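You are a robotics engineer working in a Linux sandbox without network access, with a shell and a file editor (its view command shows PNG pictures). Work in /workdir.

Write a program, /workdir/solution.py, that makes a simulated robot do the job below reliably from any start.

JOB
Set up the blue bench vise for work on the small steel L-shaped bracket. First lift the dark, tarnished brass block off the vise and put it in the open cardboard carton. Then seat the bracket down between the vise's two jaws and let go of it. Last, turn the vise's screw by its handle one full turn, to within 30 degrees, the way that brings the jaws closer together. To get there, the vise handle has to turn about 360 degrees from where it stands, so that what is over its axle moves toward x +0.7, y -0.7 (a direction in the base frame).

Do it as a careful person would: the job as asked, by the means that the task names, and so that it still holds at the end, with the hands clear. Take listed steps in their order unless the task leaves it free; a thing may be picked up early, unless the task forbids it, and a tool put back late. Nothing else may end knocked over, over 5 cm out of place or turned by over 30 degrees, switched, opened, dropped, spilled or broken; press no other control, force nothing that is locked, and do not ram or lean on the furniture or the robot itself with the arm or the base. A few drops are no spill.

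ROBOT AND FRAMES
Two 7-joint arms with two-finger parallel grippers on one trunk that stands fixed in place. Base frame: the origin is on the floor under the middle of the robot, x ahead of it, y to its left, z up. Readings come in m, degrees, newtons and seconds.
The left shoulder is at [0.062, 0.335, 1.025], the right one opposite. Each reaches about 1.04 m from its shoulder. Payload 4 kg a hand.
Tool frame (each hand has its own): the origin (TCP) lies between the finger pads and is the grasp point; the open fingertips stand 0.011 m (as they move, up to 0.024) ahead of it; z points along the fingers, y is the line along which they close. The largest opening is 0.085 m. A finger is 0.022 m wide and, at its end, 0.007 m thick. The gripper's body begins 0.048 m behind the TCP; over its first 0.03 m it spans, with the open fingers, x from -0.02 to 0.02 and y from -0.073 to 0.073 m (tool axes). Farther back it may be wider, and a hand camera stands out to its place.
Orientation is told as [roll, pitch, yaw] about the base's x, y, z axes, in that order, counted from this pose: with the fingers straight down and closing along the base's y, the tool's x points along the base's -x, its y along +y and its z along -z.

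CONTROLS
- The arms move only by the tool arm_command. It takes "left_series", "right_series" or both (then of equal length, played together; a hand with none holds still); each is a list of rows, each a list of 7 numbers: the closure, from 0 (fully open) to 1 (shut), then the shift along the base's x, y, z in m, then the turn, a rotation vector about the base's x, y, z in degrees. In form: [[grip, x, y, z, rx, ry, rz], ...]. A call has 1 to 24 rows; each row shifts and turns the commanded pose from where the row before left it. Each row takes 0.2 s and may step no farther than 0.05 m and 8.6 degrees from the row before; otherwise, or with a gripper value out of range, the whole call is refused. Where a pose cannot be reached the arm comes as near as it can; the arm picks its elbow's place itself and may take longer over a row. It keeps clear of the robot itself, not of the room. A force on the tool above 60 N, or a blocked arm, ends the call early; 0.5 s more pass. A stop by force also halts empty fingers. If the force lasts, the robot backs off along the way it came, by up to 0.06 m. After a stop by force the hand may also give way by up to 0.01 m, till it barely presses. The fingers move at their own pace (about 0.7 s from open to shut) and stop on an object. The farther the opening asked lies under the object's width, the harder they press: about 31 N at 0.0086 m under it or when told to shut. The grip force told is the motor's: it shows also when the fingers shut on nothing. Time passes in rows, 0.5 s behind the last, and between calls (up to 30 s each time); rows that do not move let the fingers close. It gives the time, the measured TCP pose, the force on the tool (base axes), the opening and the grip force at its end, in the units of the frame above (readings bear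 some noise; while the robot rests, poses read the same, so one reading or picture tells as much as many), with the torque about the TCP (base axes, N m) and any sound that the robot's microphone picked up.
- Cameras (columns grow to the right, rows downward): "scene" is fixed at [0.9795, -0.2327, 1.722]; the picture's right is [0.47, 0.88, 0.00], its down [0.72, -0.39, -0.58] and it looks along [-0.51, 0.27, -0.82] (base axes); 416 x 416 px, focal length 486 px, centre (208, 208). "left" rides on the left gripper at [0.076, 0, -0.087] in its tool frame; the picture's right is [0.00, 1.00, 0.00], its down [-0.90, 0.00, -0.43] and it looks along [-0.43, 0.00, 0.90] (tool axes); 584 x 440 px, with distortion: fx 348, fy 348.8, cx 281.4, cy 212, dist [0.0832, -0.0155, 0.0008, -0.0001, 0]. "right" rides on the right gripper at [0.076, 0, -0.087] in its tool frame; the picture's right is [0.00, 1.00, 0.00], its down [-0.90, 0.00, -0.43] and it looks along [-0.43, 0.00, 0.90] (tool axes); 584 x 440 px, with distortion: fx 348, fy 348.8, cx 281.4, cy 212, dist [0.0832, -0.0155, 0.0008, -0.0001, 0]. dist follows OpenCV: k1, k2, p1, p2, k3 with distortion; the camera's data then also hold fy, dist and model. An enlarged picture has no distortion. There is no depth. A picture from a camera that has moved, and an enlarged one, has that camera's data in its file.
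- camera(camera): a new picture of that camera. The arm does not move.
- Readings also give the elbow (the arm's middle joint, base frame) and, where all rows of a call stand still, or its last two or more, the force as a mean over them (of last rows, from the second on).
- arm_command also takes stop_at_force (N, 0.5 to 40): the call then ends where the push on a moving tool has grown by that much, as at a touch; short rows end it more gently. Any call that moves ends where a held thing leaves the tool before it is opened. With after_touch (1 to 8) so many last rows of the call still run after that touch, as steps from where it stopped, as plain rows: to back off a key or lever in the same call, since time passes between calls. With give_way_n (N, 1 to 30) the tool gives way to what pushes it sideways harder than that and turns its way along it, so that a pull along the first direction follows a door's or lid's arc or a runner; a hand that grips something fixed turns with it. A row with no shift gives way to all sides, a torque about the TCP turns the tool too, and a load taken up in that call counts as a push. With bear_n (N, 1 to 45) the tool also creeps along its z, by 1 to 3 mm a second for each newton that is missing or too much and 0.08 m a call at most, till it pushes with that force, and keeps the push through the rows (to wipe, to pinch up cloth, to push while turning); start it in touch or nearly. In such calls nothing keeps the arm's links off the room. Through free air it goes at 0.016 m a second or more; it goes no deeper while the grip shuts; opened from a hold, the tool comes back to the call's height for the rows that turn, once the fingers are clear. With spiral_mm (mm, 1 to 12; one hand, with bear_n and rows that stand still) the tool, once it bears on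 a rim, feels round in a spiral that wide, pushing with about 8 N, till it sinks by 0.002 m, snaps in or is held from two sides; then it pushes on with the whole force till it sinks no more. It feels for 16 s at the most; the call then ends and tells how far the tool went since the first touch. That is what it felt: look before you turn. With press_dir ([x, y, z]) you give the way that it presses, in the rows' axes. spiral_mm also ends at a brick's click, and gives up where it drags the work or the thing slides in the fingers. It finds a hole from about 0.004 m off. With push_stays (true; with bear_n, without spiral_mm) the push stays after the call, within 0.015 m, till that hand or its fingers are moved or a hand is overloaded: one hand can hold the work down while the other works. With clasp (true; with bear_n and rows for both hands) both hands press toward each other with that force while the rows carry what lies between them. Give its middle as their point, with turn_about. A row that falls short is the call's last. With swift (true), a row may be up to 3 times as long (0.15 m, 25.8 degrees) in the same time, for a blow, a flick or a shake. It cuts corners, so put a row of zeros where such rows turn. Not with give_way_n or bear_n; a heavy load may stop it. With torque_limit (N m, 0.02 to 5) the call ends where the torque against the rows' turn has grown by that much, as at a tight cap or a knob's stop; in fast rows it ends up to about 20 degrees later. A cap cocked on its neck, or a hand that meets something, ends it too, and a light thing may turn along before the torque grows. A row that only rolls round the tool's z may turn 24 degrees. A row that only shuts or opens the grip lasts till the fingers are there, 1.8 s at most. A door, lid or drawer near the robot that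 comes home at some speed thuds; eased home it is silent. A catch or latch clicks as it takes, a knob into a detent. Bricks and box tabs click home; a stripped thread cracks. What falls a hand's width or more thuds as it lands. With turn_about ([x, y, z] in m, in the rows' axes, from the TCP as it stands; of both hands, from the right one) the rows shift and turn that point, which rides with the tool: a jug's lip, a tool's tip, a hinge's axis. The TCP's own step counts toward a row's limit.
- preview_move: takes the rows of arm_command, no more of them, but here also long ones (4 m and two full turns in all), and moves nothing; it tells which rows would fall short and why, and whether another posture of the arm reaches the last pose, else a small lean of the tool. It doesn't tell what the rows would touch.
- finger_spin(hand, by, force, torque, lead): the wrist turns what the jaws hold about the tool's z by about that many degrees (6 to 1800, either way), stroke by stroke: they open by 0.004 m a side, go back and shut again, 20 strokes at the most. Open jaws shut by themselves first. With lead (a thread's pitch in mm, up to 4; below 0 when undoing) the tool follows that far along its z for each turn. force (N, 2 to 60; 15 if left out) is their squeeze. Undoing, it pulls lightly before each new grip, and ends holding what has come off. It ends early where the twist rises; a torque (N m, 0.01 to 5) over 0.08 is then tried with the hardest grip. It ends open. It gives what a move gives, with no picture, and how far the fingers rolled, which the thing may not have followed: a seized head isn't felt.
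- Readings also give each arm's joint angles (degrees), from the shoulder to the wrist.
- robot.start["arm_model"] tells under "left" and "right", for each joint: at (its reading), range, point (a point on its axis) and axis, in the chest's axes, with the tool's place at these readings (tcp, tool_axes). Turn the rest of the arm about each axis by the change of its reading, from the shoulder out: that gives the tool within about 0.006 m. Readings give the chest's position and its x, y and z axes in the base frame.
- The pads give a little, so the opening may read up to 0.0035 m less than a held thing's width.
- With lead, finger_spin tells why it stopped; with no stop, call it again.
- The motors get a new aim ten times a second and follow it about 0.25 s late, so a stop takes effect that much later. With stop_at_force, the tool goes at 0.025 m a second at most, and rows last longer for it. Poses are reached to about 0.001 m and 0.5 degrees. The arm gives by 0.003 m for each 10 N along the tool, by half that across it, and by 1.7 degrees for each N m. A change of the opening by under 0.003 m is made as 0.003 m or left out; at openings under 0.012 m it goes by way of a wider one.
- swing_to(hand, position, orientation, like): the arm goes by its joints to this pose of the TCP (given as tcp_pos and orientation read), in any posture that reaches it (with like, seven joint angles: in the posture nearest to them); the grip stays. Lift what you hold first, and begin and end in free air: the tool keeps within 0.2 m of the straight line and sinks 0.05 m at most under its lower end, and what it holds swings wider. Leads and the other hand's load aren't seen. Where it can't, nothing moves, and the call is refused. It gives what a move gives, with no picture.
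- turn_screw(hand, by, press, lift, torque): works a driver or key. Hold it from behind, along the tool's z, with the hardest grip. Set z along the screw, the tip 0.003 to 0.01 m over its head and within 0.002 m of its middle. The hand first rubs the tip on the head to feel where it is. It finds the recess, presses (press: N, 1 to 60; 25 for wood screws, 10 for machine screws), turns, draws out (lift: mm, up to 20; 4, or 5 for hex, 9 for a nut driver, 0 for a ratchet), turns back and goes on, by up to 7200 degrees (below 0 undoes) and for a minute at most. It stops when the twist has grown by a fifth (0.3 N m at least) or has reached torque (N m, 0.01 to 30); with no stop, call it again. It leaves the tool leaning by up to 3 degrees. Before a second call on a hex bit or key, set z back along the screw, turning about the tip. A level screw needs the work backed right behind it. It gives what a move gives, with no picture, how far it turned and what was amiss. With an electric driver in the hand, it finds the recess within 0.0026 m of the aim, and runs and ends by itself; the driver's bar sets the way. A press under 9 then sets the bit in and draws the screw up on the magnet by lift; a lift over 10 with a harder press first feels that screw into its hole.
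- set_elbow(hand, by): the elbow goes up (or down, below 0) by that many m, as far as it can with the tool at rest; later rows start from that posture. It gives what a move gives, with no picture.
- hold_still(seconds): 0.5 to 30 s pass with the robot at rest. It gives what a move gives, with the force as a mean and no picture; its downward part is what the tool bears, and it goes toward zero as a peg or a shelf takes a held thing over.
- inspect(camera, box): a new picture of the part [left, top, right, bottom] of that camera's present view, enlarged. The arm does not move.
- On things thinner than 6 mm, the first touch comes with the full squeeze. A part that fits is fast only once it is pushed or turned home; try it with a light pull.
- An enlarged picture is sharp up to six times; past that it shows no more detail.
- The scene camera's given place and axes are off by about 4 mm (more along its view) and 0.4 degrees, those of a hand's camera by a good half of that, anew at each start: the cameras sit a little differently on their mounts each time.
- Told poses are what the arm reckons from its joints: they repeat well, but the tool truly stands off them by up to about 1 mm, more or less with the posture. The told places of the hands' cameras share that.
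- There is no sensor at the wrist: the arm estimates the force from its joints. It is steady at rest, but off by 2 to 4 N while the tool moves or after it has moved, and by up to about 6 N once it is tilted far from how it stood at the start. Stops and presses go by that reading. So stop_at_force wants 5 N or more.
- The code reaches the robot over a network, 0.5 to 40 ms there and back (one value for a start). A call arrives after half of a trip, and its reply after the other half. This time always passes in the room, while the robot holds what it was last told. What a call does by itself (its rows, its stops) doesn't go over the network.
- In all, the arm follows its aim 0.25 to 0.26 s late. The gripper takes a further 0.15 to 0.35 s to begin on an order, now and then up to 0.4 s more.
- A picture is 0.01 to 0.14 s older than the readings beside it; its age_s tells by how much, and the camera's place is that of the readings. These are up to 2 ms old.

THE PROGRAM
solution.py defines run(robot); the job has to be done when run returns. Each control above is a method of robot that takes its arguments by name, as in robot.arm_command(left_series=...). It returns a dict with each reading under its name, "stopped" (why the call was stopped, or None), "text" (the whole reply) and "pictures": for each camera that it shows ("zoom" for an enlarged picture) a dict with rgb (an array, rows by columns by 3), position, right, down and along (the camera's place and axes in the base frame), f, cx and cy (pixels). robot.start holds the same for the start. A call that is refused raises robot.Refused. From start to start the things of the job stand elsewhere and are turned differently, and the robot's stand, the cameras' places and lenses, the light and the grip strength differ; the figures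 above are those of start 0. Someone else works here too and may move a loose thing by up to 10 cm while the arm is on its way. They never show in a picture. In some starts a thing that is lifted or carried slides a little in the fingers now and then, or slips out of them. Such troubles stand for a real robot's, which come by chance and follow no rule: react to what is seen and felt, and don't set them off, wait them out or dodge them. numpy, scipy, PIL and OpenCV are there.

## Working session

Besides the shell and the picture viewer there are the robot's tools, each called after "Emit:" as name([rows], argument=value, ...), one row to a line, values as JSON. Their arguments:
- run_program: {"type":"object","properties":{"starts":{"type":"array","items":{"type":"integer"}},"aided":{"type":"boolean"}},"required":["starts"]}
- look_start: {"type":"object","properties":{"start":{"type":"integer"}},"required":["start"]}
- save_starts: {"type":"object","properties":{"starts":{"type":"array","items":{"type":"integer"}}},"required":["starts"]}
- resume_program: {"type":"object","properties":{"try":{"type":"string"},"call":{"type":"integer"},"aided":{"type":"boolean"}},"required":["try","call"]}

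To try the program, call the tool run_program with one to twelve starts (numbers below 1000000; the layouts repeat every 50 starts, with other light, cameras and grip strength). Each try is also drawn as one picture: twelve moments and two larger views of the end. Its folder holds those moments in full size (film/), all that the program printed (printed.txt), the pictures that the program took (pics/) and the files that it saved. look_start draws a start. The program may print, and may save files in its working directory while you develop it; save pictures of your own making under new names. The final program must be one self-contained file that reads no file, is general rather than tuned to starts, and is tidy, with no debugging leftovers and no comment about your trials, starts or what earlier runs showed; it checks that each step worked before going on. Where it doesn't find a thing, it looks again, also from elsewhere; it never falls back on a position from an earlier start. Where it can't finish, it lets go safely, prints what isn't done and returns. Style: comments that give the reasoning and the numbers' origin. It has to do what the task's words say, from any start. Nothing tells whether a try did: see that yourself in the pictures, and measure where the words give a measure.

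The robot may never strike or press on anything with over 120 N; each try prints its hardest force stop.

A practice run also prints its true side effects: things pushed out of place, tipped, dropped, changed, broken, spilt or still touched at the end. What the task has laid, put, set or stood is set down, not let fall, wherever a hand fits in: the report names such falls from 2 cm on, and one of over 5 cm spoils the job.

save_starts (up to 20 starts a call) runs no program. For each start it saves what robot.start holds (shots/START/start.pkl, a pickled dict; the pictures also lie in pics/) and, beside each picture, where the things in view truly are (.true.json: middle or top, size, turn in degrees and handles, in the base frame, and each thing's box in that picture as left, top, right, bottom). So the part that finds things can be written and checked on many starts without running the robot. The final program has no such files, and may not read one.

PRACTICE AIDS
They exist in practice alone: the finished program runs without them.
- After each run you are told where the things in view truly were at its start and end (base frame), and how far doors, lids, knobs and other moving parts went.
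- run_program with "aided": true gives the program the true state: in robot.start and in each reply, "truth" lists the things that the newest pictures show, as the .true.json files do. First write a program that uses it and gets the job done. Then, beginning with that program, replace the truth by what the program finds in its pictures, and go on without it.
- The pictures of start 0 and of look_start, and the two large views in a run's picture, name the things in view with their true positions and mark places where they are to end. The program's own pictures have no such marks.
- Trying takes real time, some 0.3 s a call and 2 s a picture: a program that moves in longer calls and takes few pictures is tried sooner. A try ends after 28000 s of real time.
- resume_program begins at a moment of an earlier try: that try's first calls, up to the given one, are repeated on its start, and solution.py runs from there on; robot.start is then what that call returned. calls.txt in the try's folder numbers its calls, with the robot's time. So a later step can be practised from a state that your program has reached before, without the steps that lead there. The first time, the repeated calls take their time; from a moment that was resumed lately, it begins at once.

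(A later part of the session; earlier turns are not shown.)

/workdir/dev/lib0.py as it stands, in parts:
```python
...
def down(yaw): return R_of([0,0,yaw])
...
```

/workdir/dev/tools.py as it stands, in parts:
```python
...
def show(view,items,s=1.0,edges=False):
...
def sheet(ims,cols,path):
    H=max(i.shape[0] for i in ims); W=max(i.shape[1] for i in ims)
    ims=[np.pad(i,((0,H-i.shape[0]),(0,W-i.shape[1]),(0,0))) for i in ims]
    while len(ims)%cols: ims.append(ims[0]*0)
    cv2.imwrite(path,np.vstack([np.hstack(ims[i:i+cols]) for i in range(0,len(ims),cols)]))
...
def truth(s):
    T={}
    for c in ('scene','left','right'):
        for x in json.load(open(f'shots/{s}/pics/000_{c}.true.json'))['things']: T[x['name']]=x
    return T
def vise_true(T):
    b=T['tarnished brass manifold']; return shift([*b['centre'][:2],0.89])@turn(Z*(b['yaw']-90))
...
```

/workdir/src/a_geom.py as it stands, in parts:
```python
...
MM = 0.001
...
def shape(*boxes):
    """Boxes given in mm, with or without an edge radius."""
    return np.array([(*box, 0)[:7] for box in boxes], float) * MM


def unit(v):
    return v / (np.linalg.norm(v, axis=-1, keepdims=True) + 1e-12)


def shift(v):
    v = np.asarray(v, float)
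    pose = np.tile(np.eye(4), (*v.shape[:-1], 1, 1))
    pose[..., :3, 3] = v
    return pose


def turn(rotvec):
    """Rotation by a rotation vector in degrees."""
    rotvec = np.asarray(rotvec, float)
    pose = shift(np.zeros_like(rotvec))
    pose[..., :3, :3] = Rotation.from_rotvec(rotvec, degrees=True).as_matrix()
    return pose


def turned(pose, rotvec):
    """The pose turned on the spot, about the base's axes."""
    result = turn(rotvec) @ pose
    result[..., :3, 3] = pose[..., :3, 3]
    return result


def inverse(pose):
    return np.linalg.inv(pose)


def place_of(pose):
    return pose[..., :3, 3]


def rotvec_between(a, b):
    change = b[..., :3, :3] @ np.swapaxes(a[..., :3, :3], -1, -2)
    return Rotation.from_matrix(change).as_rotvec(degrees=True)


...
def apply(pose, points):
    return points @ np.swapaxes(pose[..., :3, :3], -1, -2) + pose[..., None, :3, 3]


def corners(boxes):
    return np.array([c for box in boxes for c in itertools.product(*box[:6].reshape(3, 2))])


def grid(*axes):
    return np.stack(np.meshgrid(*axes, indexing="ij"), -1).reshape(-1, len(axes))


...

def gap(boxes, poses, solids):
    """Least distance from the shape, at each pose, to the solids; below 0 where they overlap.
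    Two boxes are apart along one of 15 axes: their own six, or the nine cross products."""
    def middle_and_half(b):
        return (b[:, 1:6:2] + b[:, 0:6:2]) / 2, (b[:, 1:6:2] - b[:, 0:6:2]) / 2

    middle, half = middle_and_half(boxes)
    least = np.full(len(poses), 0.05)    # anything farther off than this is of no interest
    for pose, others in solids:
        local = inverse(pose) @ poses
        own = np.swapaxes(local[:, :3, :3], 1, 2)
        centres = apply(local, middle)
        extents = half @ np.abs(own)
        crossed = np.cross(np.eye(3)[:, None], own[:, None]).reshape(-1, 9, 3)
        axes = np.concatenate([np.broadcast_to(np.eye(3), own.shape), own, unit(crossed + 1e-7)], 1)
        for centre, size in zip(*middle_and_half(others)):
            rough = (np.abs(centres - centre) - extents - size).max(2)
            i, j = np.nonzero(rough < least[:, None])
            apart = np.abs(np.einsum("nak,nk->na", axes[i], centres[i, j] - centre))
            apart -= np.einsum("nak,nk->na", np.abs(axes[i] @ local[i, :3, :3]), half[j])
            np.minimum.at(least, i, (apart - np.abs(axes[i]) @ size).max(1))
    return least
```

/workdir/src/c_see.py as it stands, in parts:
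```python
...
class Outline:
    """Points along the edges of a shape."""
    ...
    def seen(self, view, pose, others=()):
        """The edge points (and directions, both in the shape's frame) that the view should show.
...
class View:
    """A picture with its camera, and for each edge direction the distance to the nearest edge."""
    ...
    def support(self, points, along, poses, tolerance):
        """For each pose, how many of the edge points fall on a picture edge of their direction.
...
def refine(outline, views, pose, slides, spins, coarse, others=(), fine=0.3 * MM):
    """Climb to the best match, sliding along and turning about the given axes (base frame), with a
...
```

View /workdir/dev/m.png

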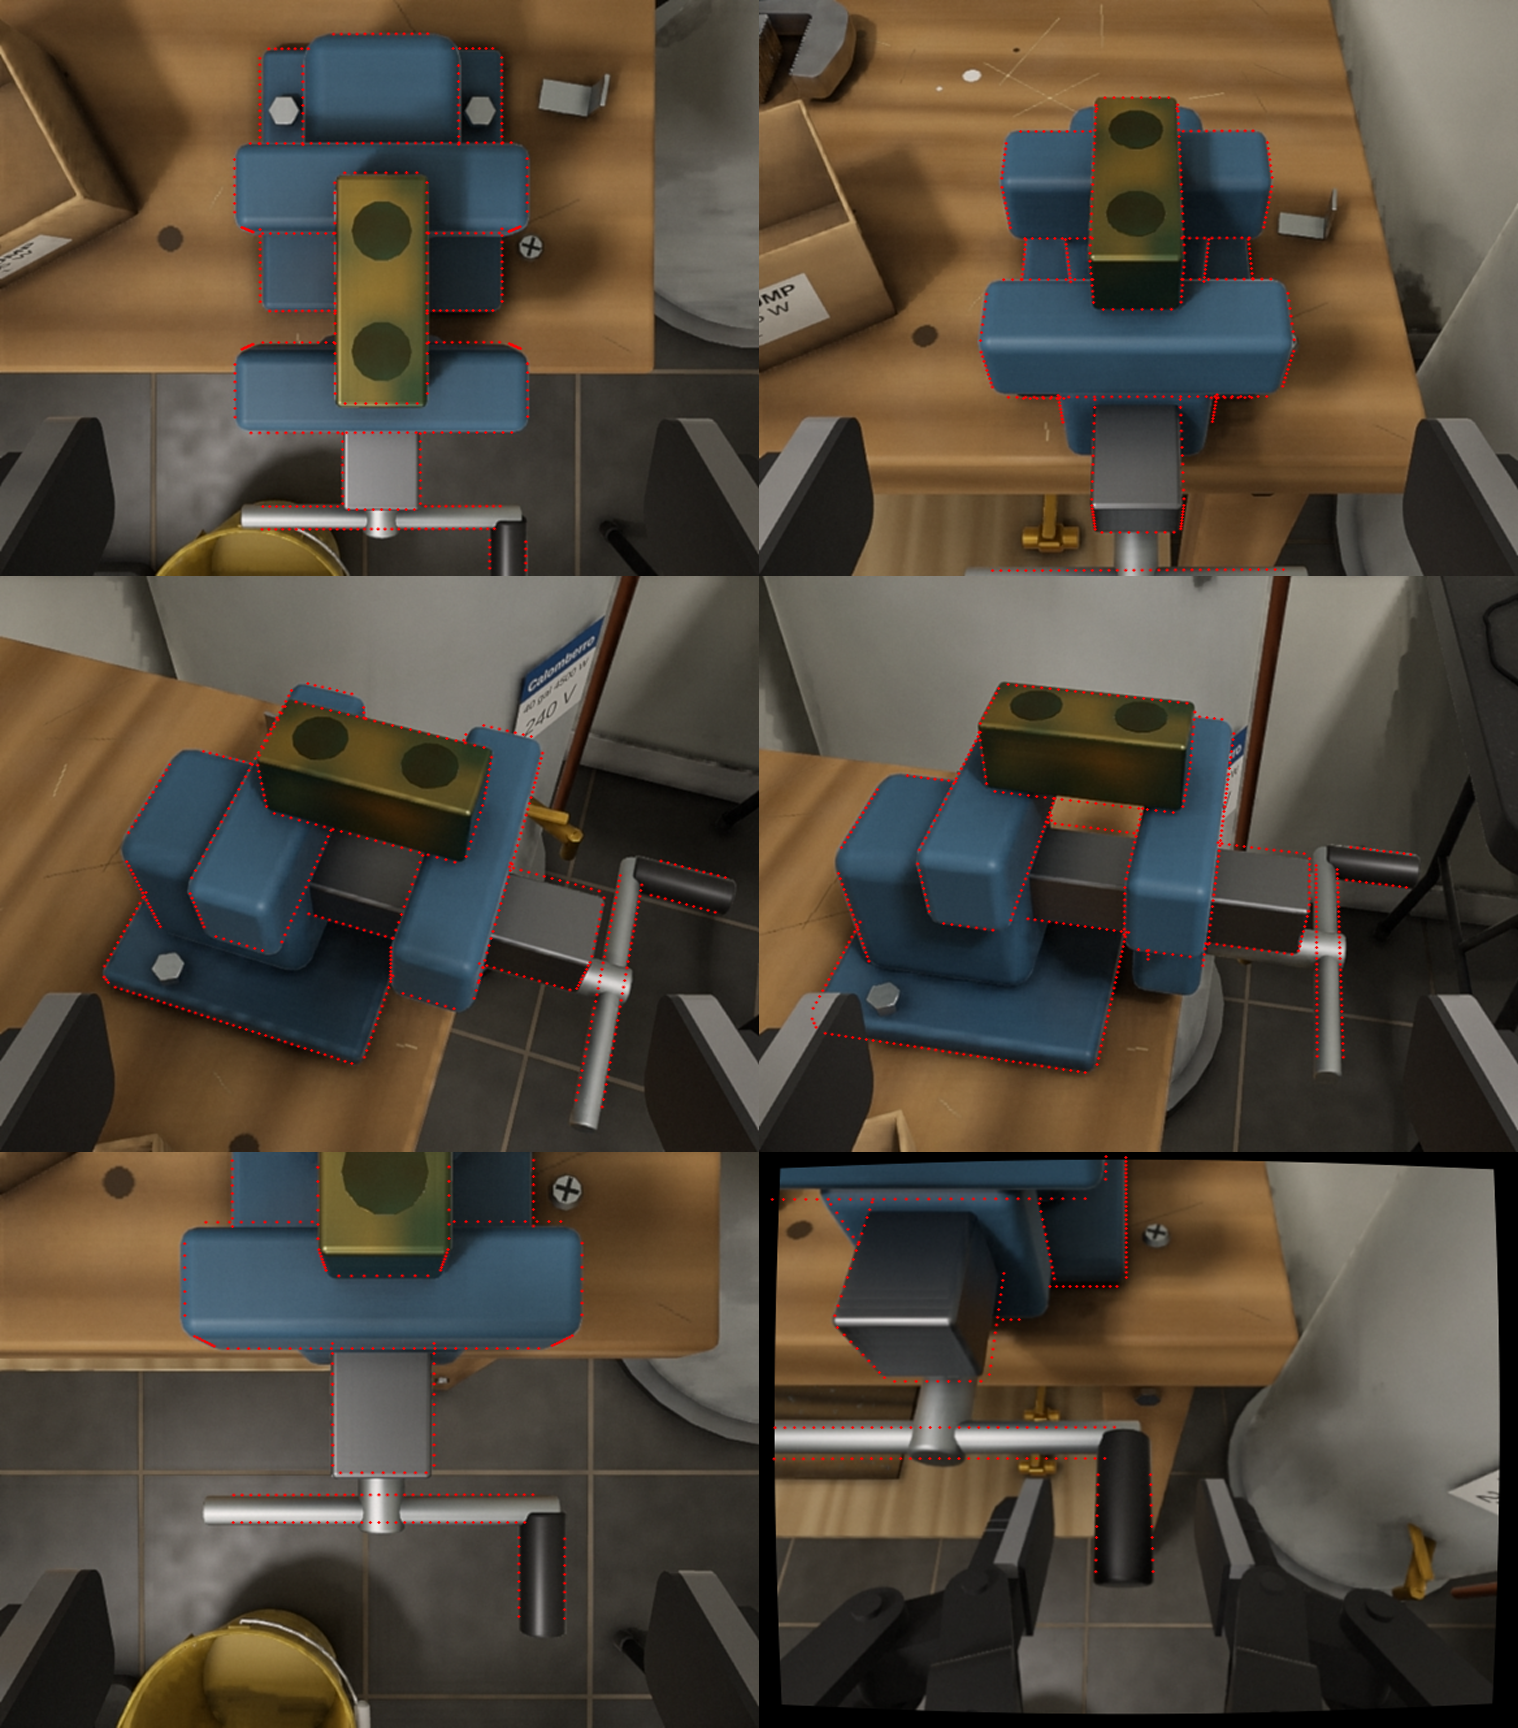

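```bash
cd /workdir; cat > dev/fitvise.py <<'EOF'
for f in ('src/a_geom.py','src/c_see.py','dev/tools.py'): exec(open(f).read())
P=dict(pickle.load(open('runs/006_start14/mypics.pkl','rb'))); P4=dict(pickle.load(open('runs/004_start14/mypics.pkl','rb')))
pics=[P4['v_top_z'],P4['v_front_z'],P['v_diag_z'],P['v_side_z'],P['v_crank_z'],P['c1']]
hands=['right','right','left','left','left','right']
E={'left':np.array([-2.7,.6,4.4]),'right':np.array([-3.35,.45,3.05])}
CAM=np.array([[0,1,0],[-.903,0,-.43],[-.43,0,.903]])
V=vise_true(truth(14))
names='jx j0 j1 jz0 jr bx b0 b1 bz1 br px p0 p1 pz pr sx s0 sz0 sz1 sr cx c0 c1 cz0 cr barx bara barr k0 k1 kr m0 m1 blr'.split()
x=dict(zip(names,[50,20,48,75,4, 30,22,97,83,11, 56,-10,110,12,3, 15,-85,43,71,1.5, 30,-48,-22,16,12, 60,-100,5,-145,-103,8,20,48,1.5]))
def model(x):
    g=type('o',(),x)
    return shape((-g.jx,g.jx,g.j0,g.j1,g.jz0,110,g.jr),(-g.jx,g.jx,-g.m1,-g.m0,g.jz0,110,g.jr),(-g.bx,g.bx,g.b0,g.b1,0,g.bz1,g.br),(-g.px,g.px,g.p0,g.p1,0,g.pz,g.pr),(-g.sx,g.sx,g.s0,30,g.sz0,g.sz1,g.sr),(-g.cx,g.cx,g.c0,g.c1,g.cz0,85,g.cr),
      (-g.barx,g.barx,g.bara-g.barr,g.bara+g.barr,33-g.barr,33+g.barr,g.barr),(55-g.kr,55+g.kr,g.k0,g.k1,33-g.kr,33+g.kr,g.kr),(-14,14,-35,35,110,138,g.blr))
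views=[View(p) for p in pics]
for v,h in zip(views,hands): v.eye=v.eye-(CAM@E[h]*MM)@v.axes
VV=[V]*6
def sc(x,tol,each=False):
    o=Outline(model(x),4*MM); t=[]
    for v,T in zip(views,VV):
        pts,al=o.seen(v,T); t.append(v.support(pts,al,T[None],tol)[0]/len(pts))
    return np.round(t,2) if each else np.mean(t)
for tol in (1,0.5,0.3):
    for rep in range(2):
        o=Outline(model(x),4*MM)
        VV=[refine(o,[v],T,np.eye(3),[Z],2*tol*MM,fine=0.2*MM)[0] for v,T in zip(views,VV)]
        best=sc(x,tol*MM)
        for n in names[::-1]:
            for d in (-3*tol,3*tol,-tol,tol):
                y=dict(x); y[n]+=d
                if n[-1]=='r' and y[n]<0.5: continue
                s=sc(y,tol*MM)
                if s>best+3e-4: best,x=s,y
        print(tol,round(best,3),sc(x,tol*MM,True),{k:round(v,1) for k,v in x.items()})
for T in VV: print(place_of(inverse(V)@T)/MM,rotvec_between(V,T))
o=Outline(model(x),3*MM)
sheet([show(v,[(o,T)],1.3,False) for v,T in zip(views,VV)],2,'dev/m.png')
EOF
time python dev/fitvise.py
```

```text
1 0.815 [0.83 0.84 0.85 0.78 0.78 0.81] {'jx': 50, 'j0': 20, 'j1': 50, 'jz0': 75, 'jr': 4, 'bx': 30, 'b0': 25, 'b1': 97, 'bz1': 83, 'br': 10, 'px': 56, 'p0': -10, 'p1': 110, 'pz': 13, 'pr': 3, 'sx': 15, 's0': -86, 'sz0': 42, 'sz1': 71, 'sr': 2.5, 'cx': 30, 'c0': -48, 'c1': -23, 'cz0': 17, 'cr': 12, 'barx': 57, 'bara': -100, 'barr': 5, 'k0': -148, 'k1': -100, 'kr': 8, 'm0': 20, 'm1': 48, 'blr': 1.5}
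1 0.826 [0.85 0.84 0.87 0.81 0.78 0.81] {'jx': 50, 'j0': 20, 'j1': 50, 'jz0': 75, 'jr': 4, 'bx': 30, 'b0': 25, 'b1': 97, 'bz1': 82, 'br': 10, 'px': 56, 'p0': -10, 'p1': 110, 'pz': 13, 'pr': 3, 'sx': 15, 's0': -86, 'sz0': 43, 'sz1': 71, 'sr': 2.5, 'cx': 30, 'c0': -48, 'c1': -23, 'cz0': 17, 'cr': 12, 'barx': 54, 'bara': -100, 'barr': 5, 'k0': -148, 'k1': -100, 'kr': 8, 'm0': 21, 'm1': 48, 'blr': 1.5}
0.5 0.719 [0.74 0.72 0.75 0.68 0.7  0.72] {'jx': 50, 'j0': 19.5, 'j1': 50, 'jz0': 75.5, 'jr': 4, 'bx': 30, 'b0': 25, 'b1': 97, 'bz1': 82, 'br': 10, 'px': 56, 'p0': -10.5, 'p1': 110, 'pz': 13, 'pr': 3, 'sx': 15, 's0': -86.5, 'sz0': 43, 'sz1': 71, 'sr': 2.5, 'cx': 30, 'c0': -48, 'c1': -23, 'cz0': 17, 'cr': 12.5, 'barx': 52.5, 'bara': -100, 'barr': 5, 'k0': -147.5, 'k1': -101.5, 'kr': 7.5, 'm0': 21, 'm1': 48.5, 'blr': 1.5}
0.5 0.737 [0.77 0.74 0.74 0.69 0.77 0.71] {'jx': 50, 'j0': 19.5, 'j1': 50, 'jz0': 76.0, 'jr': 4, 'bx': 30.5, 'b0': 25, 'b1': 97, 'bz1': 82, 'br': 10, 'px': 56, 'p0': -11.0, 'p1': 110, 'pz': 13, 'pr': 3, 'sx': 15, 's0': -86.5, 'sz0': 43.5, 'sz1': 71, 'sr': 2.5, 'cx': 30, 'c0': -48, 'c1': -23, 'cz0': 17, 'cr': 12.5, 'barx': 52.5, 'bara': -100, 'barr': 5, 'k0': -147.5, 'k1': -101.5, 'kr': 7.5, 'm0': 21, 'm1': 49.0, 'blr': 1.5}
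0.3 0.681 [0.72 0.68 0.66 0.62 0.74 0.66] {'jx': 50, 'j0': 19.5, 'j1': 50, 'jz0': 76.0, 'jr': 3.7, 'bx': 30.8, 'b0': 25, 'b1': 97, 'bz1': 82, 'br': 10, 'px': 56, 'p0': -11.0, 'p1': 110, 'pz': 13.9, 'pr': 3.3, 'sx': 15, 's0': -86.5, 'sz0': 43.5, 'sz1': 71, 'sr': 2.5, 'cx': 30, 'c0': -48, 'c1': -23, 'cz0': 17, 'cr': 12.5, 'barx': 52.5, 'bara': -100, 'barr': 5, 'k0': -147.5, 'k1': -101.5, 'kr': 7.5, 'm0': 21, 'm1': 49.0, 'blr': 1.2}
0.3 0.688 [0.74 0.68 0.67 0.62 0.74 0.67] {'jx': 50, 'j0': 19.5, 'j1': 50, 'jz0': 76.0, 'jr': 3.7, 'bx': 30.8, 'b0': 25, 'b1': 97, 'bz1': 82.3, 'br': 10, 'px': 56, 'p0': -11.0, 'p1': 110.3, 'pz': 13.9, 'pr': 3.3, 'sx': 15, 's0': -86.5, 'sz0': 43.5, 'sz1': 70.7, 'sr': 2.2, 'cx': 30, 'c0': -48.3, 'c1': -23, 'cz0': 17, 'cr': 12.5, 'barx': 52.5, 'bara': -100, 'barr': 5, 'k0': -147.5, 'k1': -101.5, 'kr': 7.5, 'm0': 21, 'm1': 49.0, 'blr': 1.2}
[-0.9814  1.3641 -2.2033] [ 0.      0.     -0.2193]
[-1.7358  2.6277 -2.5195] [0.     0.     0.0529]
[-1.3691  1.8878 -2.2854] [ 0.      0.     -0.0718]
[-0.6563  1.9609 -2.2347] [ 0.      0.     -0.1861]
[-1.6065  1.0764 -2.9937] [0.     0.     0.2001]
[-2.1487  3.5106 -0.5561] [ 0.      0.     -0.9171]
real	0m20.848s
user	0m20.614s
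sys	0m0.234s
```

```bash
cd /workdir; cat > src/b_shapes.py <<'EOF'


# ---------------------------------------------------------------- the things and the hand
# Sizes are in mm, measured in calibrated pictures.

# The vise's frame lies on the bench under the middle of the gap; y runs along the screw, away from
# the handle, and z up.
VISE_BODY = shape((-50, 50, 20, 50, 76, 110, 4),       # fixed jaw
                  (-30, 30, 25, 97, 0, 82, 10),        # its pillar
                  (-56, 56, -10, 110, 0, 14, 3))       # base plate
VISE_SLIDE = shape((-50, 50, -48, -20, 76, 110, 4),    # moving jaw
                   (-30, 30, -48, -23, 17, 85, 12),    # its foot
                   (-15, 15, -86, 30, 43, 71, 2))      # the beam, which is the floor of the gap
PLATE_TOP, BEAM_TOP, JAW_TOP = 14 * MM, 71 * MM, 110 * MM
# The crank's frame lies where its bar crosses the axle, with x toward the knob.
AXLE = np.array([0, -100, 33]) * MM
CRANK = shape((-60, 60, -5, 5, -5, 5, 5), (47, 63, -48, -1, -8, 8, 8))
KNOB = np.array([55, -27, 0]) * MM
KNOB_WIDTH = 16 * MM
SCREW_PITCH = 5 * MM

# The carton's frame lies on the bench; those of the block and the bracket in their middles.
CARTON = shape((-62.5, 62.5, -42.5, -39.5, 0, 70), (-62.5, 62.5, 39.5, 42.5, 0, 70),
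               (-62.5, -59.5, -39.5, 39.5, 0, 70), (59.5, 62.5, -39.5, 39.5, 0, 70),
               (-59.5, 59.5, -39.5, 39.5, 0, 3))
CARTON_FLOOR, CARTON_TOP = 3 * MM, 70 * MM
BLOCK = shape((-14, 14, -35, 35, -14, 14, 1))
BRACKET = shape((-7, 7, -12.5, 12.5, -12.5, -10.5), (-7, 7, -12.5, -10.5, -10.5, 12.5))
BENCH = shape((-1500, 1500, -40, 1000, -40, 0))        # in the vise's frame

OPEN = 85 * MM
PAD_HALF_WIDTH, PAD_LENGTH = 11 * MM, 38 * MM
HAND_CAMERA = shift([0.076, 0, -0.087]) @ turn(-Y * 25.5)    # looks along its z, with -x down


def fingertip(width):
    """How far the tips stand ahead of the TCP: they swing on 57.5 mm links, 11 mm when open."""
    return (np.sqrt(57.5 ** 2 - (width / 2 / MM - 5.5) ** 2) - 33) * MM


def hand_shape(width, opening=0):
    """The hand in the tool frame, with all that the fingers sweep from width to a wider opening."""
    inner, outer, tip = width / 2 / MM, max(width, opening) / 2 / MM, fingertip(width) / MM
    finger = [(-11, 11, inner, outer + 7, tip - 38, tip),                      # pad
              (-7.5, 7.5, inner + 7, outer + 13.5, tip - 44, tip - 5),         # its backing
              (-19.5, 19.5, inner - 4, outer + 14, tip - 62, tip - 38),        # inner link
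              (-13.5, 13.5, inner + 14, outer + 31, tip - 62, tip - 44)]       # outer link
    mirrored = [(x0, x1, -y1, -y0, z0, z1) for x0, x1, y0, y1, z0, z1 in finger]
    span = max(66, outer + 31)
    return shape(*finger, *mirrored,
                 (-20, 20, -span, span, -92, tip - 62),                        # knuckles
                 (-40, 40, -42, 42, -300, -88), (-58, -35, -18, 18, -130, -85),    # body, plug
                 (40, 88, -48, 48, -180, -130), (40, 100, -16, 16, -122, -78))     # cameras


class Hold:
    """A way to pinch a thing: along which axis, and which of its boxes. Enough is the share of
    those boxes that should lie between the pads."""

    def __init__(self, boxes, axis, enough):
        self.axis, self.enough = axis, enough
        self.points = np.vstack([grid(*np.linspace(box[0:6:2], box[1:6:2], 9)[1::2].T)
                                 for box in boxes])
        self.middle = self.points.mean(0)
        self.width = np.ptp(corners(boxes) @ axis)
        # 9 mm a side cover the error of sight. 4 mm a side let go, but under 12 mm the gripper
        # goes by way of a wider opening, which a tight place has no room for.
        self.wide = min(self.width + 18 * MM, OPEN)
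        self.loose = max(self.width + 8 * MM, 14 * MM)


# Each of these lies in the same way on every face that can be down; the first is the usual one.
BLOCK_HOLDS = [Hold(BLOCK, X, 0.2), Hold(BLOCK, Z, 0.2), Hold(BLOCK, Y, 0.5)]
BRACKET_HOLDS = [Hold(BRACKET, X, 0.3), Hold(BRACKET[1:], Y, 0.55), Hold(BRACKET[:1], Z, 0.55)]
EOF
cat > src/d_plan.py <<'EOF'


# ---------------------------------------------------------------- planning
# Every choice is scored by a sum of costs. Each is 0 up to a good value and 1 at its limit, and
# soars past that; so a sum under FEASIBLE has no limit broken by more than a hair.

FEASIBLE = 10
SIDES = {"left": 1, "right": -1}
UPPER_ARM, FOREARM, WRIST_TO_TCP = 0.4208, 0.3143, 0.3095    # from the arm model's joint points
SHOULDER = np.array([0.06, 0.335, 1.025])
RANDOM = np.random.default_rng(0)


def beyond(value, good, limit):
    share = np.maximum((value - good) / (limit - good), 0)
    return np.minimum(share, 1) ** 2 + 100 * np.maximum(share - 1, 0)


def angle_between(a, b):
    return np.degrees(np.arccos(np.clip((a * b).sum(-1), -1, 1)))


def shoulder(side):
    return SHOULDER * [1, SIDES[side], 1]


def parked(side):
    """Beside the trunk, out of the other arm's way, with the wrist in the middle of its range."""
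    outward = turn(Z * 50 * SIDES[side])
    return shift(shoulder(side)) @ outward @ shift([0.33, 0, 0.2]) @ turn(X * 180)


def strain(side, tools):
    """Cost of these tool poses to the arm, with its elbow up. It spans 0.735 m when straight;
    its wrist bends by 117 degrees at most and rolls by 175."""
    fingers, camera_side = tools[..., :3, 2], tools[..., :3, 0]
    to_wrist = place_of(tools) - WRIST_TO_TCP * fingers - shoulder(side)
    span = np.linalg.norm(to_wrist, axis=-1, keepdims=True)
    out = to_wrist / span
    up = unit(Z - out * out[..., 2:])
    along = np.minimum((UPPER_ARM ** 2 - FOREARM ** 2 + span ** 2) / (2 * span), UPPER_ARM)
    forearm = unit(to_wrist - along * out - np.sqrt(UPPER_ARM ** 2 - along ** 2) * up)
    bend = angle_between(forearm, fingers)
    roll = angle_between(camera_side, unit(np.cross(np.cross(fingers, forearm), fingers)))
    # A wrist that is straight or bent upward flips over on the way.
    droop = (np.cross(forearm, fingers) * np.cross(up, out)).sum(-1)
    return (beyond(span[..., 0], 0.69, 0.73) + beyond(span[..., 0], 0.38, 0.28)
            + beyond(bend, 100, 114) + beyond(roll, 80, 165) + 2 * beyond(droop, 0.35, -0.35)
            + 0.5 * beyond(angle_between(fingers, -Z), 10, 75))


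def evolve(cost, spread, count=700, rounds=14):
    """The genes of least cost. Children stray from the best seventh, less in each round; they
    also step by the difference of two others, which carries them along narrow valleys."""
    spread = np.array(spread, float)
    genes = RANDOM.normal(size=(4 * count, len(spread))) * spread
    costs = cost(genes)
    for size in np.geomspace(0.6, 0.06, rounds):
        best = np.argsort(costs)[:count // 7]
        parent, a, b = genes[RANDOM.choice(best, (3, count))]
        stray = RANDOM.normal(size=parent.shape) * spread * (RANDOM.random(parent.shape) < 0.4)
        children = parent + stray * size * RANDOM.random((count, 1))
        children += (a - b) * 0.5 * (RANDOM.random((count, 1)) < 0.4)
        genes, costs = np.vstack([genes[best], children]), np.r_[costs[best], cost(children)]
    return genes[[costs.argmin()]]


class Site:
    """A level place to lay a thing: its middle within room (x, y) of the frame's origin, square to
    the frame within about skew degrees, behind walls of some height."""

    def __init__(self, frame, room, skew, walls):
        self.frame, self.room, self.skew, self.walls = frame, np.array(room), skew, walls

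    def spread(self):
        return [*self.room / 2, 4, self.skew, 1]

    def poses(self, thing, genes):
        """Genes: x, y, quarter turns, skew, and which face is down."""
        rest = genes[:, 4].round().astype(int) % len(thing.rests)
        poses = turn(np.outer(90 * genes[:, 2].round() + genes[:, 3], Z)) @ thing.rests[rest]
        poses[:, :2, 3] = genes[:, :2]
        cost = 0.5 * beyond(np.abs(genes[:, :2]), 0, self.room).sum(1) + thing.rest_costs[rest]
        return self.frame @ thing.standing(poses), cost


class Move:
    """One way into a place and out again: the tool's pose there, and the shift out to free air."""

    def __init__(self, side, hold, grasp, tool, way, cost):
        self.side, self.hold, self.grasp = side, hold, grasp    # the tool in the thing's frame
        self.tool, self.way, self.cost = tool, way, cost

    def raised(self):
        return shift(self.way) @ self.tool

    def first(self):
        return Move(self.side, self.hold, self.grasp[0], self.tool[0], self.way[0], self.cost[0])


class Planner:
    """Chooses grasps, placings, viewpoints and paths among the solids of a scene."""
    # Genes: which way round, pitch about the closing line, shift across and along the fingers,
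    # two angles of misalignment, and the slant of the way out.
    PICK = [2, 35, 8 * MM, 6 * MM, 3, 3, 0.4]
    # Genes after those of the site: two angles of tilt, and the slant of the way out.
    PLACE = [7, 7, 0.4]

    def __init__(self, scene):
        self.scene = scene

    def solids(self, side, without=None):
        other = parked("left" if side == "right" else "right")
        return self.scene.solids(without) + [(other, shape((-100, 140, -120, 120, -400, 50)))]

    def access(self, side, thing, hold, grasp, tool, slant, rise, opening, slack=0.0):
        """The way out is straight up, or slanted toward the fingers' own line."""
        slant = np.clip(slant, 0, 1)[:, None]
        way = unit((1 - slant) * Z - slant * tool[:, :3, 2])
        way *= rise / np.maximum(way[:, 2:], 0.5)
        hand, solids = hand_shape(hold.width, opening), self.solids(side, thing)
        cost = strain(side, tool) + strain(side, shift(way) @ tool) + 0.5 * slant[:, 0]
        cost += self.scene.clutter.cost(apply(tool, corners(hand)))

        def least_gap(boxes, poses, shares):
            return np.min([gap(boxes, shift(way * s) @ poses, solids) for s in shares], 0)

        # The thing itself is meant to touch the floor, so its way is checked from just above it.
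        least = np.minimum(least_gap(hand, tool, (0, 0.3, 0.65)),
                           least_gap(thing.boxes, tool @ inverse(grasp), (0.12, 0.5)) + slack)
        return Move(side, hold, grasp, tool, way, cost + 3 * beyond(least, 6 * MM, 1.5 * MM))

    def reach_for(self, side, thing, hold, grasp, tool, slant):
        # Slack: a thing may well lie against something before it is picked up.
        return self.access(side, thing, hold, grasp, tool, slant, 0.06, hold.wide, slack=5 * MM)

    def pick(self, side, thing, hold, poses, genes):
        closing = np.where(genes[:, :1] > 0, hold.axis, -hold.axis)
        fingers = unit(np.cross(closing, np.cross(closing, poses[..., 2, :3])) + 1e-9)
        tip = fingertip(hold.width)
        grasp = shift(np.tile(hold.middle, (len(genes), 1)))
        grasp[:, :3, :3] = np.stack([np.cross(closing, fingers), closing, fingers], 2)
        grasp = grasp @ turn(np.outer(genes[:, 1], Y))
        grasp = grasp @ shift(np.outer(genes[:, 2], X) + np.outer(genes[:, 3] - tip, Z))
        # The closing pads square the thing up, so at the end of its reach the hand may come askew.
        tool = poses @ grasp @ turn(np.outer(genes[:, 4], X) + np.outer(genes[:, 5], Z))
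        move = self.reach_for(side, thing, hold, grasp, tool, genes[:, 6])
        move.cost += 4 * beyond(np.hypot(genes[:, 4], genes[:, 5]), 0, 13)

        x, _, z = apply(inverse(grasp), hold.points).T
        depth = np.minimum(PAD_HALF_WIDTH - np.abs(x), tip - z)
        between = np.clip(0.5 + depth / (6 * MM), 0, 1).mean(0)
        move.cost += 2 * beyond(between / hold.enough, 1, 0.4) + beyond(depth.max(0), 6 * MM, 0)
        move.cost += beyond(np.abs(genes[:, 2]), 0, 30 * MM)    # off its middle, a thing twists
        to_thing = gap(hand_shape(hold.wide), inverse(poses) @ tool, [(np.eye(4), thing.boxes)])
        move.cost += 2 * beyond(to_thing, 5 * MM, 2 * MM)
        return move

    def place(self, side, thing, hold, grasp, site, genes):
        """A thing set down at a tilt of up to 22 degrees rocks flat: that is half of what would
        tip the block or the bracket over."""
        poses, cost = site.poses(thing, genes)
        tilt = np.c_[genes[:, 5:7], np.zeros(len(genes))]
        tilted = thing.standing(turned(poses, tilt), site.frame[2, 3])
        rise = max(site.walls + 0.02, 0.06)
        move = self.access(side, thing, hold, grasp, tilted @ grasp, genes[:, 7], rise, hold.loose)
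        move.cost += cost + 2 * beyond(np.linalg.norm(tilt, axis=1), 0, 22)
        move.cost += beyond(tilted[:, 2, 3] - poses[:, 2, 3], 0, 9 * MM)
        flat_gap = gap(thing.boxes, shift(Z * 0.01) @ poses, self.solids(side, thing))
        move.cost += beyond(flat_gap, 5 * MM, 1.5 * MM)
        return move, poses

    def best_placing(self, side, thing, hold, grasp, site):
        def placing(genes):
            grasps = np.tile(grasp, (len(genes), 1, 1))
            return self.place(side, thing, hold, grasps, site, genes)[0]

        return placing(evolve(lambda g: placing(g).cost, site.spread() + self.PLACE)).first()

    def best_transfer(self, thing, site, source=None, afterwards=None):
        """The best pick and placing, from where the thing lies or from anywhere on a source site.
        Afterwards is a pick that has to be possible once the thing has been laid down."""
        first, second = len(self.PICK), len(self.PICK) + len(site.spread() + self.PLACE)

        def transfer(genes, side, hold):
            poses, cost = source.poses(thing, genes[:, second:]) if source else (thing.pose, 0)
            pick = self.pick(side, thing, hold, poses, genes)
            place, laid = self.place(side, thing, hold, pick.grasp, site, genes[:, first:])
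            pick.cost += cost
            if afterwards:
                grasp = np.tile(afterwards.grasp, (len(genes), 1, 1))
                place.cost += self.reach_for(afterwards.side, thing, afterwards.hold, grasp,
                                             laid @ grasp, np.zeros(len(genes))).cost
            return pick, place

        spread = self.PICK + site.spread() + self.PLACE + (source.spread() if source else [])
        lying = thing.rests[0] if source else thing.pose
        plans = []
        for side, hold in itertools.product(SIDES, thing.holds):
            if abs(lying[2, :3] @ hold.axis) < 0.75:    # the pads can't close from top and bottom
                genes = evolve(lambda g: sum(m.cost for m in transfer(g, side, hold)), spread)
                plans.append([move.first() for move in transfer(genes, side, hold)])
        return min(plans, key=lambda plan: plan[0].cost + plan[1].cost)
EOF
cat > dev/t_plan.py <<'EOF'
for f in ('src/a_geom.py','src/b_shapes.py','src/c_see.py','src/d_plan.py','dev/tools.py'): exec(open(f).read())
class Thing:
    def __init__(s,boxes,holds,rests,rc): s.boxes=boxes; s.holds=holds; s.rests=turn(rests); s.rest_costs=np.array(rc,float); s.pose=None; s.corners=corners(boxes)
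    def standing(s,poses,floor=0.0):
        return shift(Z*(floor-apply(poses,s.corners)[...,2].min(-1))[...,None])@poses
class Clut:
    def cost(s,p): return np.zeros(len(p))
class Scene:
    def solids(s,without=None):
        return [(s.V,np.vstack([VISE_BODY,VISE_SLIDE,BENCH])),(s.V@shift(AXLE),CRANK),(s.C,CARTON)]+[(t.pose,t.boxes) for t in (s.block,s.bracket) if t is not without]
def desc(m,V):
    t=inverse(V)@m.tool; z=t[:3,2]
    return f'{m.side[0]} w{m.hold.width/MM:.0f} c{m.cost:.1f} lean{angle_between(z,-Z):.0f}@{np.degrees(np.arctan2(z[1],z[0])):.0f} tilt{np.degrees(np.arccos(np.abs((m.tool@inverse(m.grasp))[2,:3]).max())):.0f}'
for s in map(int,sys.argv[1:]):
    T=truth(s); sc=Scene(); sc.clutter=Clut(); sc.V=V=vise_true(T)
    c=T['empty pump carton']; sc.C=shift([*c['centre'][:2],.89])@turn(Z*c['yaw'])
    sc.block=Thing(BLOCK,BLOCK_HOLDS,[Y*0,Y*90,Y*180,Y*270],[0]*4); sc.block.pose=V@shift(Z*0.124)
    b=T['corner brace']; sc.bracket=Thing(BRACKET,BRACKET_HOLDS,[Y*0],[0]); sc.bracket.pose=shift([*b['centre'][:2],.9025])@turn(Z*b['yaw'])
    P=Planner(sc); cu=(inverse(V)@sc.C)[0,3]
    bench=Site(V@shift([cu/2,0.09,0]),(abs(cu)/2,0.08),45,0)
    for th,site in ((sc.block,Site(sc.C@shift(Z*CARTON_FLOOR),(0.04,0.02),6,0.067)),(sc.bracket,Site(V@shift(Z*BEAM_TOP),(0.006,0.012),20,0.039))):
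        t0=time.time(); a,b=P.best_transfer(th,site); print(s,desc(a,V),'|',desc(b,V),f'{time.time()-t0:.1f}s',end='')
        if a.cost+b.cost>5:
            a2,b2=P.best_transfer(th,site,bench); a1,b1=P.best_transfer(th,bench,None,a2); print('  STAGED',*[desc(m,V)+' |' for m in (a1,b1,a2,b2)],end='')
        print(flush=True)
        if th is sc.block: th.pose=sc.C@shift(Z*.017)@turn(Z*0)
EOF
time python dev/t_plan.py 0 1 24
```

```text
0 r w28 c1.2 lean23@86 tilt1 | r w28 c1.9 lean20@74 tilt4 8.1s
0 r w2 c0.2 lean17@57 tilt1 | r w2 c0.7 lean20@78 tilt5 8.5s
1 l w28 c0.8 lean16@77 tilt3 | l w28 c0.5 lean15@-96 tilt0 8.2s
1 l w2 c0.0 lean10@74 tilt0 | l w2 c0.1 lean11@66 tilt4 8.6s
24 r w28 c5.0 lean46@85 tilt7 | r w28 c14.2 lean36@83 tilt16 7.8s  STAGED l w70 c0.7 lean58@1 tilt1 | l w70 c3.0 lean63@-24 tilt6 | l w28 c4.4 lean29@40 tilt0 | l w28 c4.1 lean24@61 tilt6 |
24 l w14 c18.4 lean47@33 tilt3 | l w14 c65.8 lean43@41 tilt22 8.2s  STAGED l w14 c3.6 lean45@33 tilt1 | l w14 c59.8 lean27@127 tilt19 | r w2 c28.3 lean43@74 tilt1 | r w2 c16.3 lean36@62 tilt13 |
real	1m29.945s
user	1m29.305s
sys	0m0.766s
```

```bash
cd /workdir; python - <<'EOF'
s=open('src/a_geom.py').read()
i=s.index('def gap(')
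s=s[:i]+'''def gap(boxes, poses, solids, enough=0.007):
    """Least distance from the shape, at each pose, to the solids; below 0 where they overlap, and
    no more than enough. Two boxes are apart along one of their six axes or their cross products."""
    def middle_and_half(b):
        return (b[:, 1:6:2] + b[:, 0:6:2]) / 2, (b[:, 1:6:2] - b[:, 0:6:2]) / 2

    middle, half = middle_and_half(boxes)
    least = np.full(len(poses), enough)
    for pose, others in solids:
        rows = np.moveaxis((inverse(pose) @ poses)[:, :3], 0, 1)
        centres = rows[..., :3] @ middle.T + rows[..., 3:]
        extents = np.abs(rows[..., :3]) @ half.T
        low, high = centres - extents, centres + extents
        lowest, highest = low.min((1, 2)), high.max((1, 2))
        for centre, size in zip(*middle_and_half(others)):
            start, end = centre - size - enough, centre + size + enough
            if (lowest > end).any() or (highest < start).any():
                continue
            i, j = np.nonzero(((low < end[:, None, None]) & (high > start[:, None, None])).all(0))
            r, own, off = rows[:, i, :3].transpose(0, 2, 1), half[j].T, centres[:, i, j]
            off, a, size = off - centre[:, None], np.abs(r), size[:, None]
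            after, before = [1, 2, 0], [2, 0, 1]
            crossed = (np.abs(off[before, None] * r[after] - off[after, None] * r[before])
                       - size[after, None] * a[before] - size[before, None] * a[after]
                       - own[after] * a[:, before] - own[before] * a[:, after] - 1e-6)
            apart = np.vstack([np.abs(off) - size - extents[:, i, j],
                               np.abs((off[:, None] * r).sum(0)) - own - (size[:, None] * a).sum(0),
                               *crossed / np.sqrt(1 + 1e-9 - a ** 2)])
            np.minimum.at(least, i, apart.max(0))
    return least
'''
s=s.replace('''def inverse(pose):
    return np.linalg.inv(pose)
''','''def inverse(pose):
    result = shift(-np.einsum("...ji,...j->...i", pose[..., :3, :3], pose[..., :3, 3]))
    result[..., :3, :3] = np.swapaxes(pose[..., :3, :3], -1, -2)
    return result
''')
old=open('src/a_geom.py').read()
open('/tmp/old_geom.py','w').write(old)
open('src/a_geom.py','w').write(s)
s=open('src/d_plan.py').read()
s=s.replace('''            return np.min([gap(boxes, shift(way * s) @ poses, solids) for s in shares], 0)
''','''            steps = np.vstack([shift(way * share) @ poses for share in shares])
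            return gap(boxes, steps, solids).reshape(len(shares), -1).min(0)
''')
open('src/d_plan.py','w').write(s)
EOF
cat > /tmp/t.py <<'EOF'
import time
o={}; exec(open('/tmp/old_geom.py').read(),o)
exec(open('/workdir/src/a_geom.py').read()); exec(open('/workdir/src/b_shapes.py').read())
r=np.random.default_rng(0); P=shift(r.normal(size=(2000,3))*.08+[0,0,.15])@turn(r.normal(size=(2000,3))*60)
S=[(shift([.01,0,0])@turn(Z*20),np.vstack([VISE_BODY,VISE_SLIDE]))]; H=hand_shape(.02)
t=time.time(); a=np.minimum(o['gap'](H,P,S),.007); t1=time.time(); b=gap(H,P,S); print(t1-t,time.time()-t1,np.abs(a-b).max(),(b<0.007).mean())
EOF
python /tmp/t.py; export OMP_NUM_THREADS=1; python -m cProfile -s tottime dev/t_plan.py 0 | head -25
```

```text
0.024945974349975586 0.011269807815551758 3.793075154058306e-06 0.522
0 r w28 c0.4 lean26@85 tilt1 | r w28 c3.4 lean20@69 tilt7 1.9s
0 r w2 c0.1 lean20@53 tilt0 | r w2 c0.7 lean19@80 tilt3 1.8s
         1285651 function calls (1270986 primitive calls) in 4.048 seconds

   Ordered by: internal time

   ncalls  tottime  percall  cumtime  percall filename:lineno(function)
      768    1.707    0.002    2.577    0.003 <string>:96(gap)
    42324    0.553    0.000    0.553    0.000 {method 'reduce' of 'numpy.ufunc' objects}
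      640    0.316    0.000    0.318    0.000 <string>:65(apply)
     3348    0.154    0.000    0.154    0.000 {method 'nonzero' of 'numpy.ndarray' objects}
     4362    0.062    0.000    0.080    0.000 shape_base.py:220(vstack)
      128    0.052    0.000    1.386    0.011 <string>:138(pick)
     4480    0.051    0.000    0.051    0.000 <string>:14(beyond)
     1287    0.046    0.000    0.067    0.000 <string>:31(turn)
      512    0.046    0.000    2.405    0.005 <string>:125(least_gap)
        8    0.042    0.005    3.643    0.455 <string>:52(evolve)
     2432    0.039    0.000    0.113    0.000 numeric.py:1556(cross)
    21248    0.037    0.000    0.058    0.000 numeric.py:1420(normalize_axis_tuple)
      512    0.037    0.000    0.264    0.001 <string>:33(strain)
      363    0.031    0.000    0.031    0.000 {built-in method marshal.loads}
      256    0.029    0.000    2.992    0.012 <string>:116(access)
    64/61    0.029    0.000    0.032    0.001 {built-in method _imp.create_dynamic}
     8473    0.029    0.000    0.103    0.000 <string>:24(shift)
    10624    0.027    0.000    0.097    0.000 numeric.py:1482(moveaxis)
```

```bash
cd /workdir; export OMP_NUM_THREADS=1; sed -i 's/^for s in map(int,sys.argv\[1:\]):/if os.environ.get("EV"): evolve.__defaults__=eval(os.environ["EV"])\nfor s in map(int,sys.argv[1:]):/' dev/t_plan.py; (EV="(2000,40)" python dev/t_plan.py 24 22 > /tmp/a.txt &  EV="(700,40)" python dev/t_plan.py 24 22 23 5 32 9 > /tmp/b.txt; wait); cat /tmp/a.txt; echo; cat /tmp/b.txt
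```

```text
24 r w28 c1.4 lean42@87 tilt1 | r w28 c4.3 lean28@63 tilt14 10.7s  STAGED l w70 c1.1 lean51@1 tilt1 | l w70 c14.5 lean36@88 tilt14 | l w28 c2.1 lean22@52 tilt0 | l w28 c0.7 lean21@63 tilt1 |
24 l w14 c67.6 lean57@33 tilt1 | l w14 c12.5 lean48@45 tilt22 14.3s  STAGED l w14 c2.3 lean47@22 tilt1 | l w14 c32.3 lean44@99 tilt10 | r w2 c3.7 lean38@49 tilt4 | r w2 c2.6 lean38@69 tilt10 |
22 r w28 c1.4 lean39@84 tilt2 | r w28 c3.4 lean26@84 tilt12 11.4s
22 r w2 c3.6 lean57@47 tilt1 | r w2 c4.1 lean38@89 tilt18 13.3s  STAGED l w2 c0.7 lean48@43 tilt1 | l w2 c3.2 lean40@-44 tilt13 | r w2 c1.5 lean31@69 tilt0 | r w2 c2.4 lean35@66 tilt12 |

24 r w28 c1.4 lean44@88 tilt1 | r w28 c4.7 lean29@63 tilt15 4.2s  STAGED l w28 c464.2 lean77@80 tilt7 | l w28 cnan lean86@148 tilt4 | l w28 cnan lean51@105 tiltnan | l w28 cnan lean132@-76 tilt51 |
24 r w14 c289.2 lean61@37 tilt3 | r w14 c5.4 lean43@94 tilt19 4.7s  STAGED l w14 c0.7 lean47@27 tilt1 | l w14 c2.9 lean38@74 tilt11 | l w2 c2.9 lean32@54 tilt1 | l w2 c7.3 lean45@36 tilt22 |
22 r w28 c1.8 lean39@87 tilt0 | r w28 c3.6 lean26@84 tilt13 4.1s  STAGED l w70 c0.8 lean61@1 tilt0 | l w70 c1.4 lean58@-39 tilt3 | l w28 c0.7 lean9@78 tilt1 | l w28 c0.4 lean10@85 tilt0 |
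22 r w2 c3.8 lean58@46 tilt2 | r w2 c4.2 lean38@84 tilt20 4.9s  STAGED l w2 c0.4 lean48@43 tilt0 | l w2 c0.5 lean46@74 tilt3 | r w2 c2.2 lean30@46 tilt1 | r w2 c2.8 lean35@83 tilt6 |
23 r w28 c2.4 lean40@88 tilt1 | r w28 c5.5 lean28@76 tilt13 3.9s  STAGED l w28 c84.0 lean84@77 tilt1 | l w28 c17.0 lean80@70 tilt16 | l w28 cnan lean56@104 tiltnan | l w28 c4173.8 lean132@-158 tilt48 |
23 l w2 c1.0 lean29@2 tilt0 | l w2 c6.0 lean39@34 tilt22 3.9s  STAGED l w2 c0.0 lean23@2 tilt0 | l w2 c0.2 lean22@83 tilt1 | r w2 c1.3 lean30@110 tilt2 | r w2 c2.9 lean31@66 tilt12 |
5 r w28 c2.8 lean42@92 tilt0 | r w28 c5.7 lean26@104 tilt16 4.1s  STAGED r w28 c0.3 lean43@90 tilt0 | r w28 c0.3 lean42@122 tilt1 | l w28 c0.1 lean6@127 tilt0 | l w28 c0.4 lean6@-165 tilt0 |
5 l w2 c2.0 lean21@-32 tilt1 | l w2 c7.4 lean31@18 tilt22 4.4s  STAGED l w14 c0.0 lean13@52 tilt0 | l w14 c0.2 lean13@-10 tilt0 | r w2 c1.4 lean30@82 tilt1 | r w2 c2.2 lean33@68 tilt10 |
32 r w28 c3.1 lean45@90 tilt1 | r w28 c4.2 lean30@72 tilt16 4.2s  STAGED l w70 c0.2 lean40@0 tilt0 | l w70 c0.3 lean38@78 tilt2 | l w28 c0.1 lean4@-27 tilt1 | l w28 c0.4 lean4@-21 tilt1 |
32 l w2 c0.6 lean32@60 tilt1 | l w2 c3.8 lean32@36 tilt21 4.7s
9 l w70 c3.9 lean67@-1 tilt0 | l w70 c3.8 lean1@-144 tilt22 4.2s  STAGED r w28 c0.2 lean41@89 tilt0 | r w28 c0.3 lean40@58 tilt1 | l w28 c0.1 lean11@-12 tilt0 | l w28 c0.4 lean11@33 tilt0 |
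9 r w2 c1.3 lean40@111 tilt2 | r w2 c2.5 lean32@86 tilt8 4.6s<string>:123: RuntimeWarning: invalid value encountered in sqrt
<string>:124: RuntimeWarning: invalid value encountered in minimum
<string>:123: RuntimeWarning: invalid value encountered in sqrt
<string>:124: RuntimeWarning: invalid value encountered in minimum
/workdir/dev/t_plan.py:13: RuntimeWarning: invalid value encountered in arccos
  return f'{m.side[0]} w{m.hold.width/MM:.0f} c{m.cost:.1f} lean{angle_between(z,-Z):.0f}@{np.degrees(np.arctan2(z[1],z[0])):.0f} tilt{np.degrees(np.arccos(np.abs((m.tool@inverse(m.grasp))[2,:3]).max())):.0f}'
```

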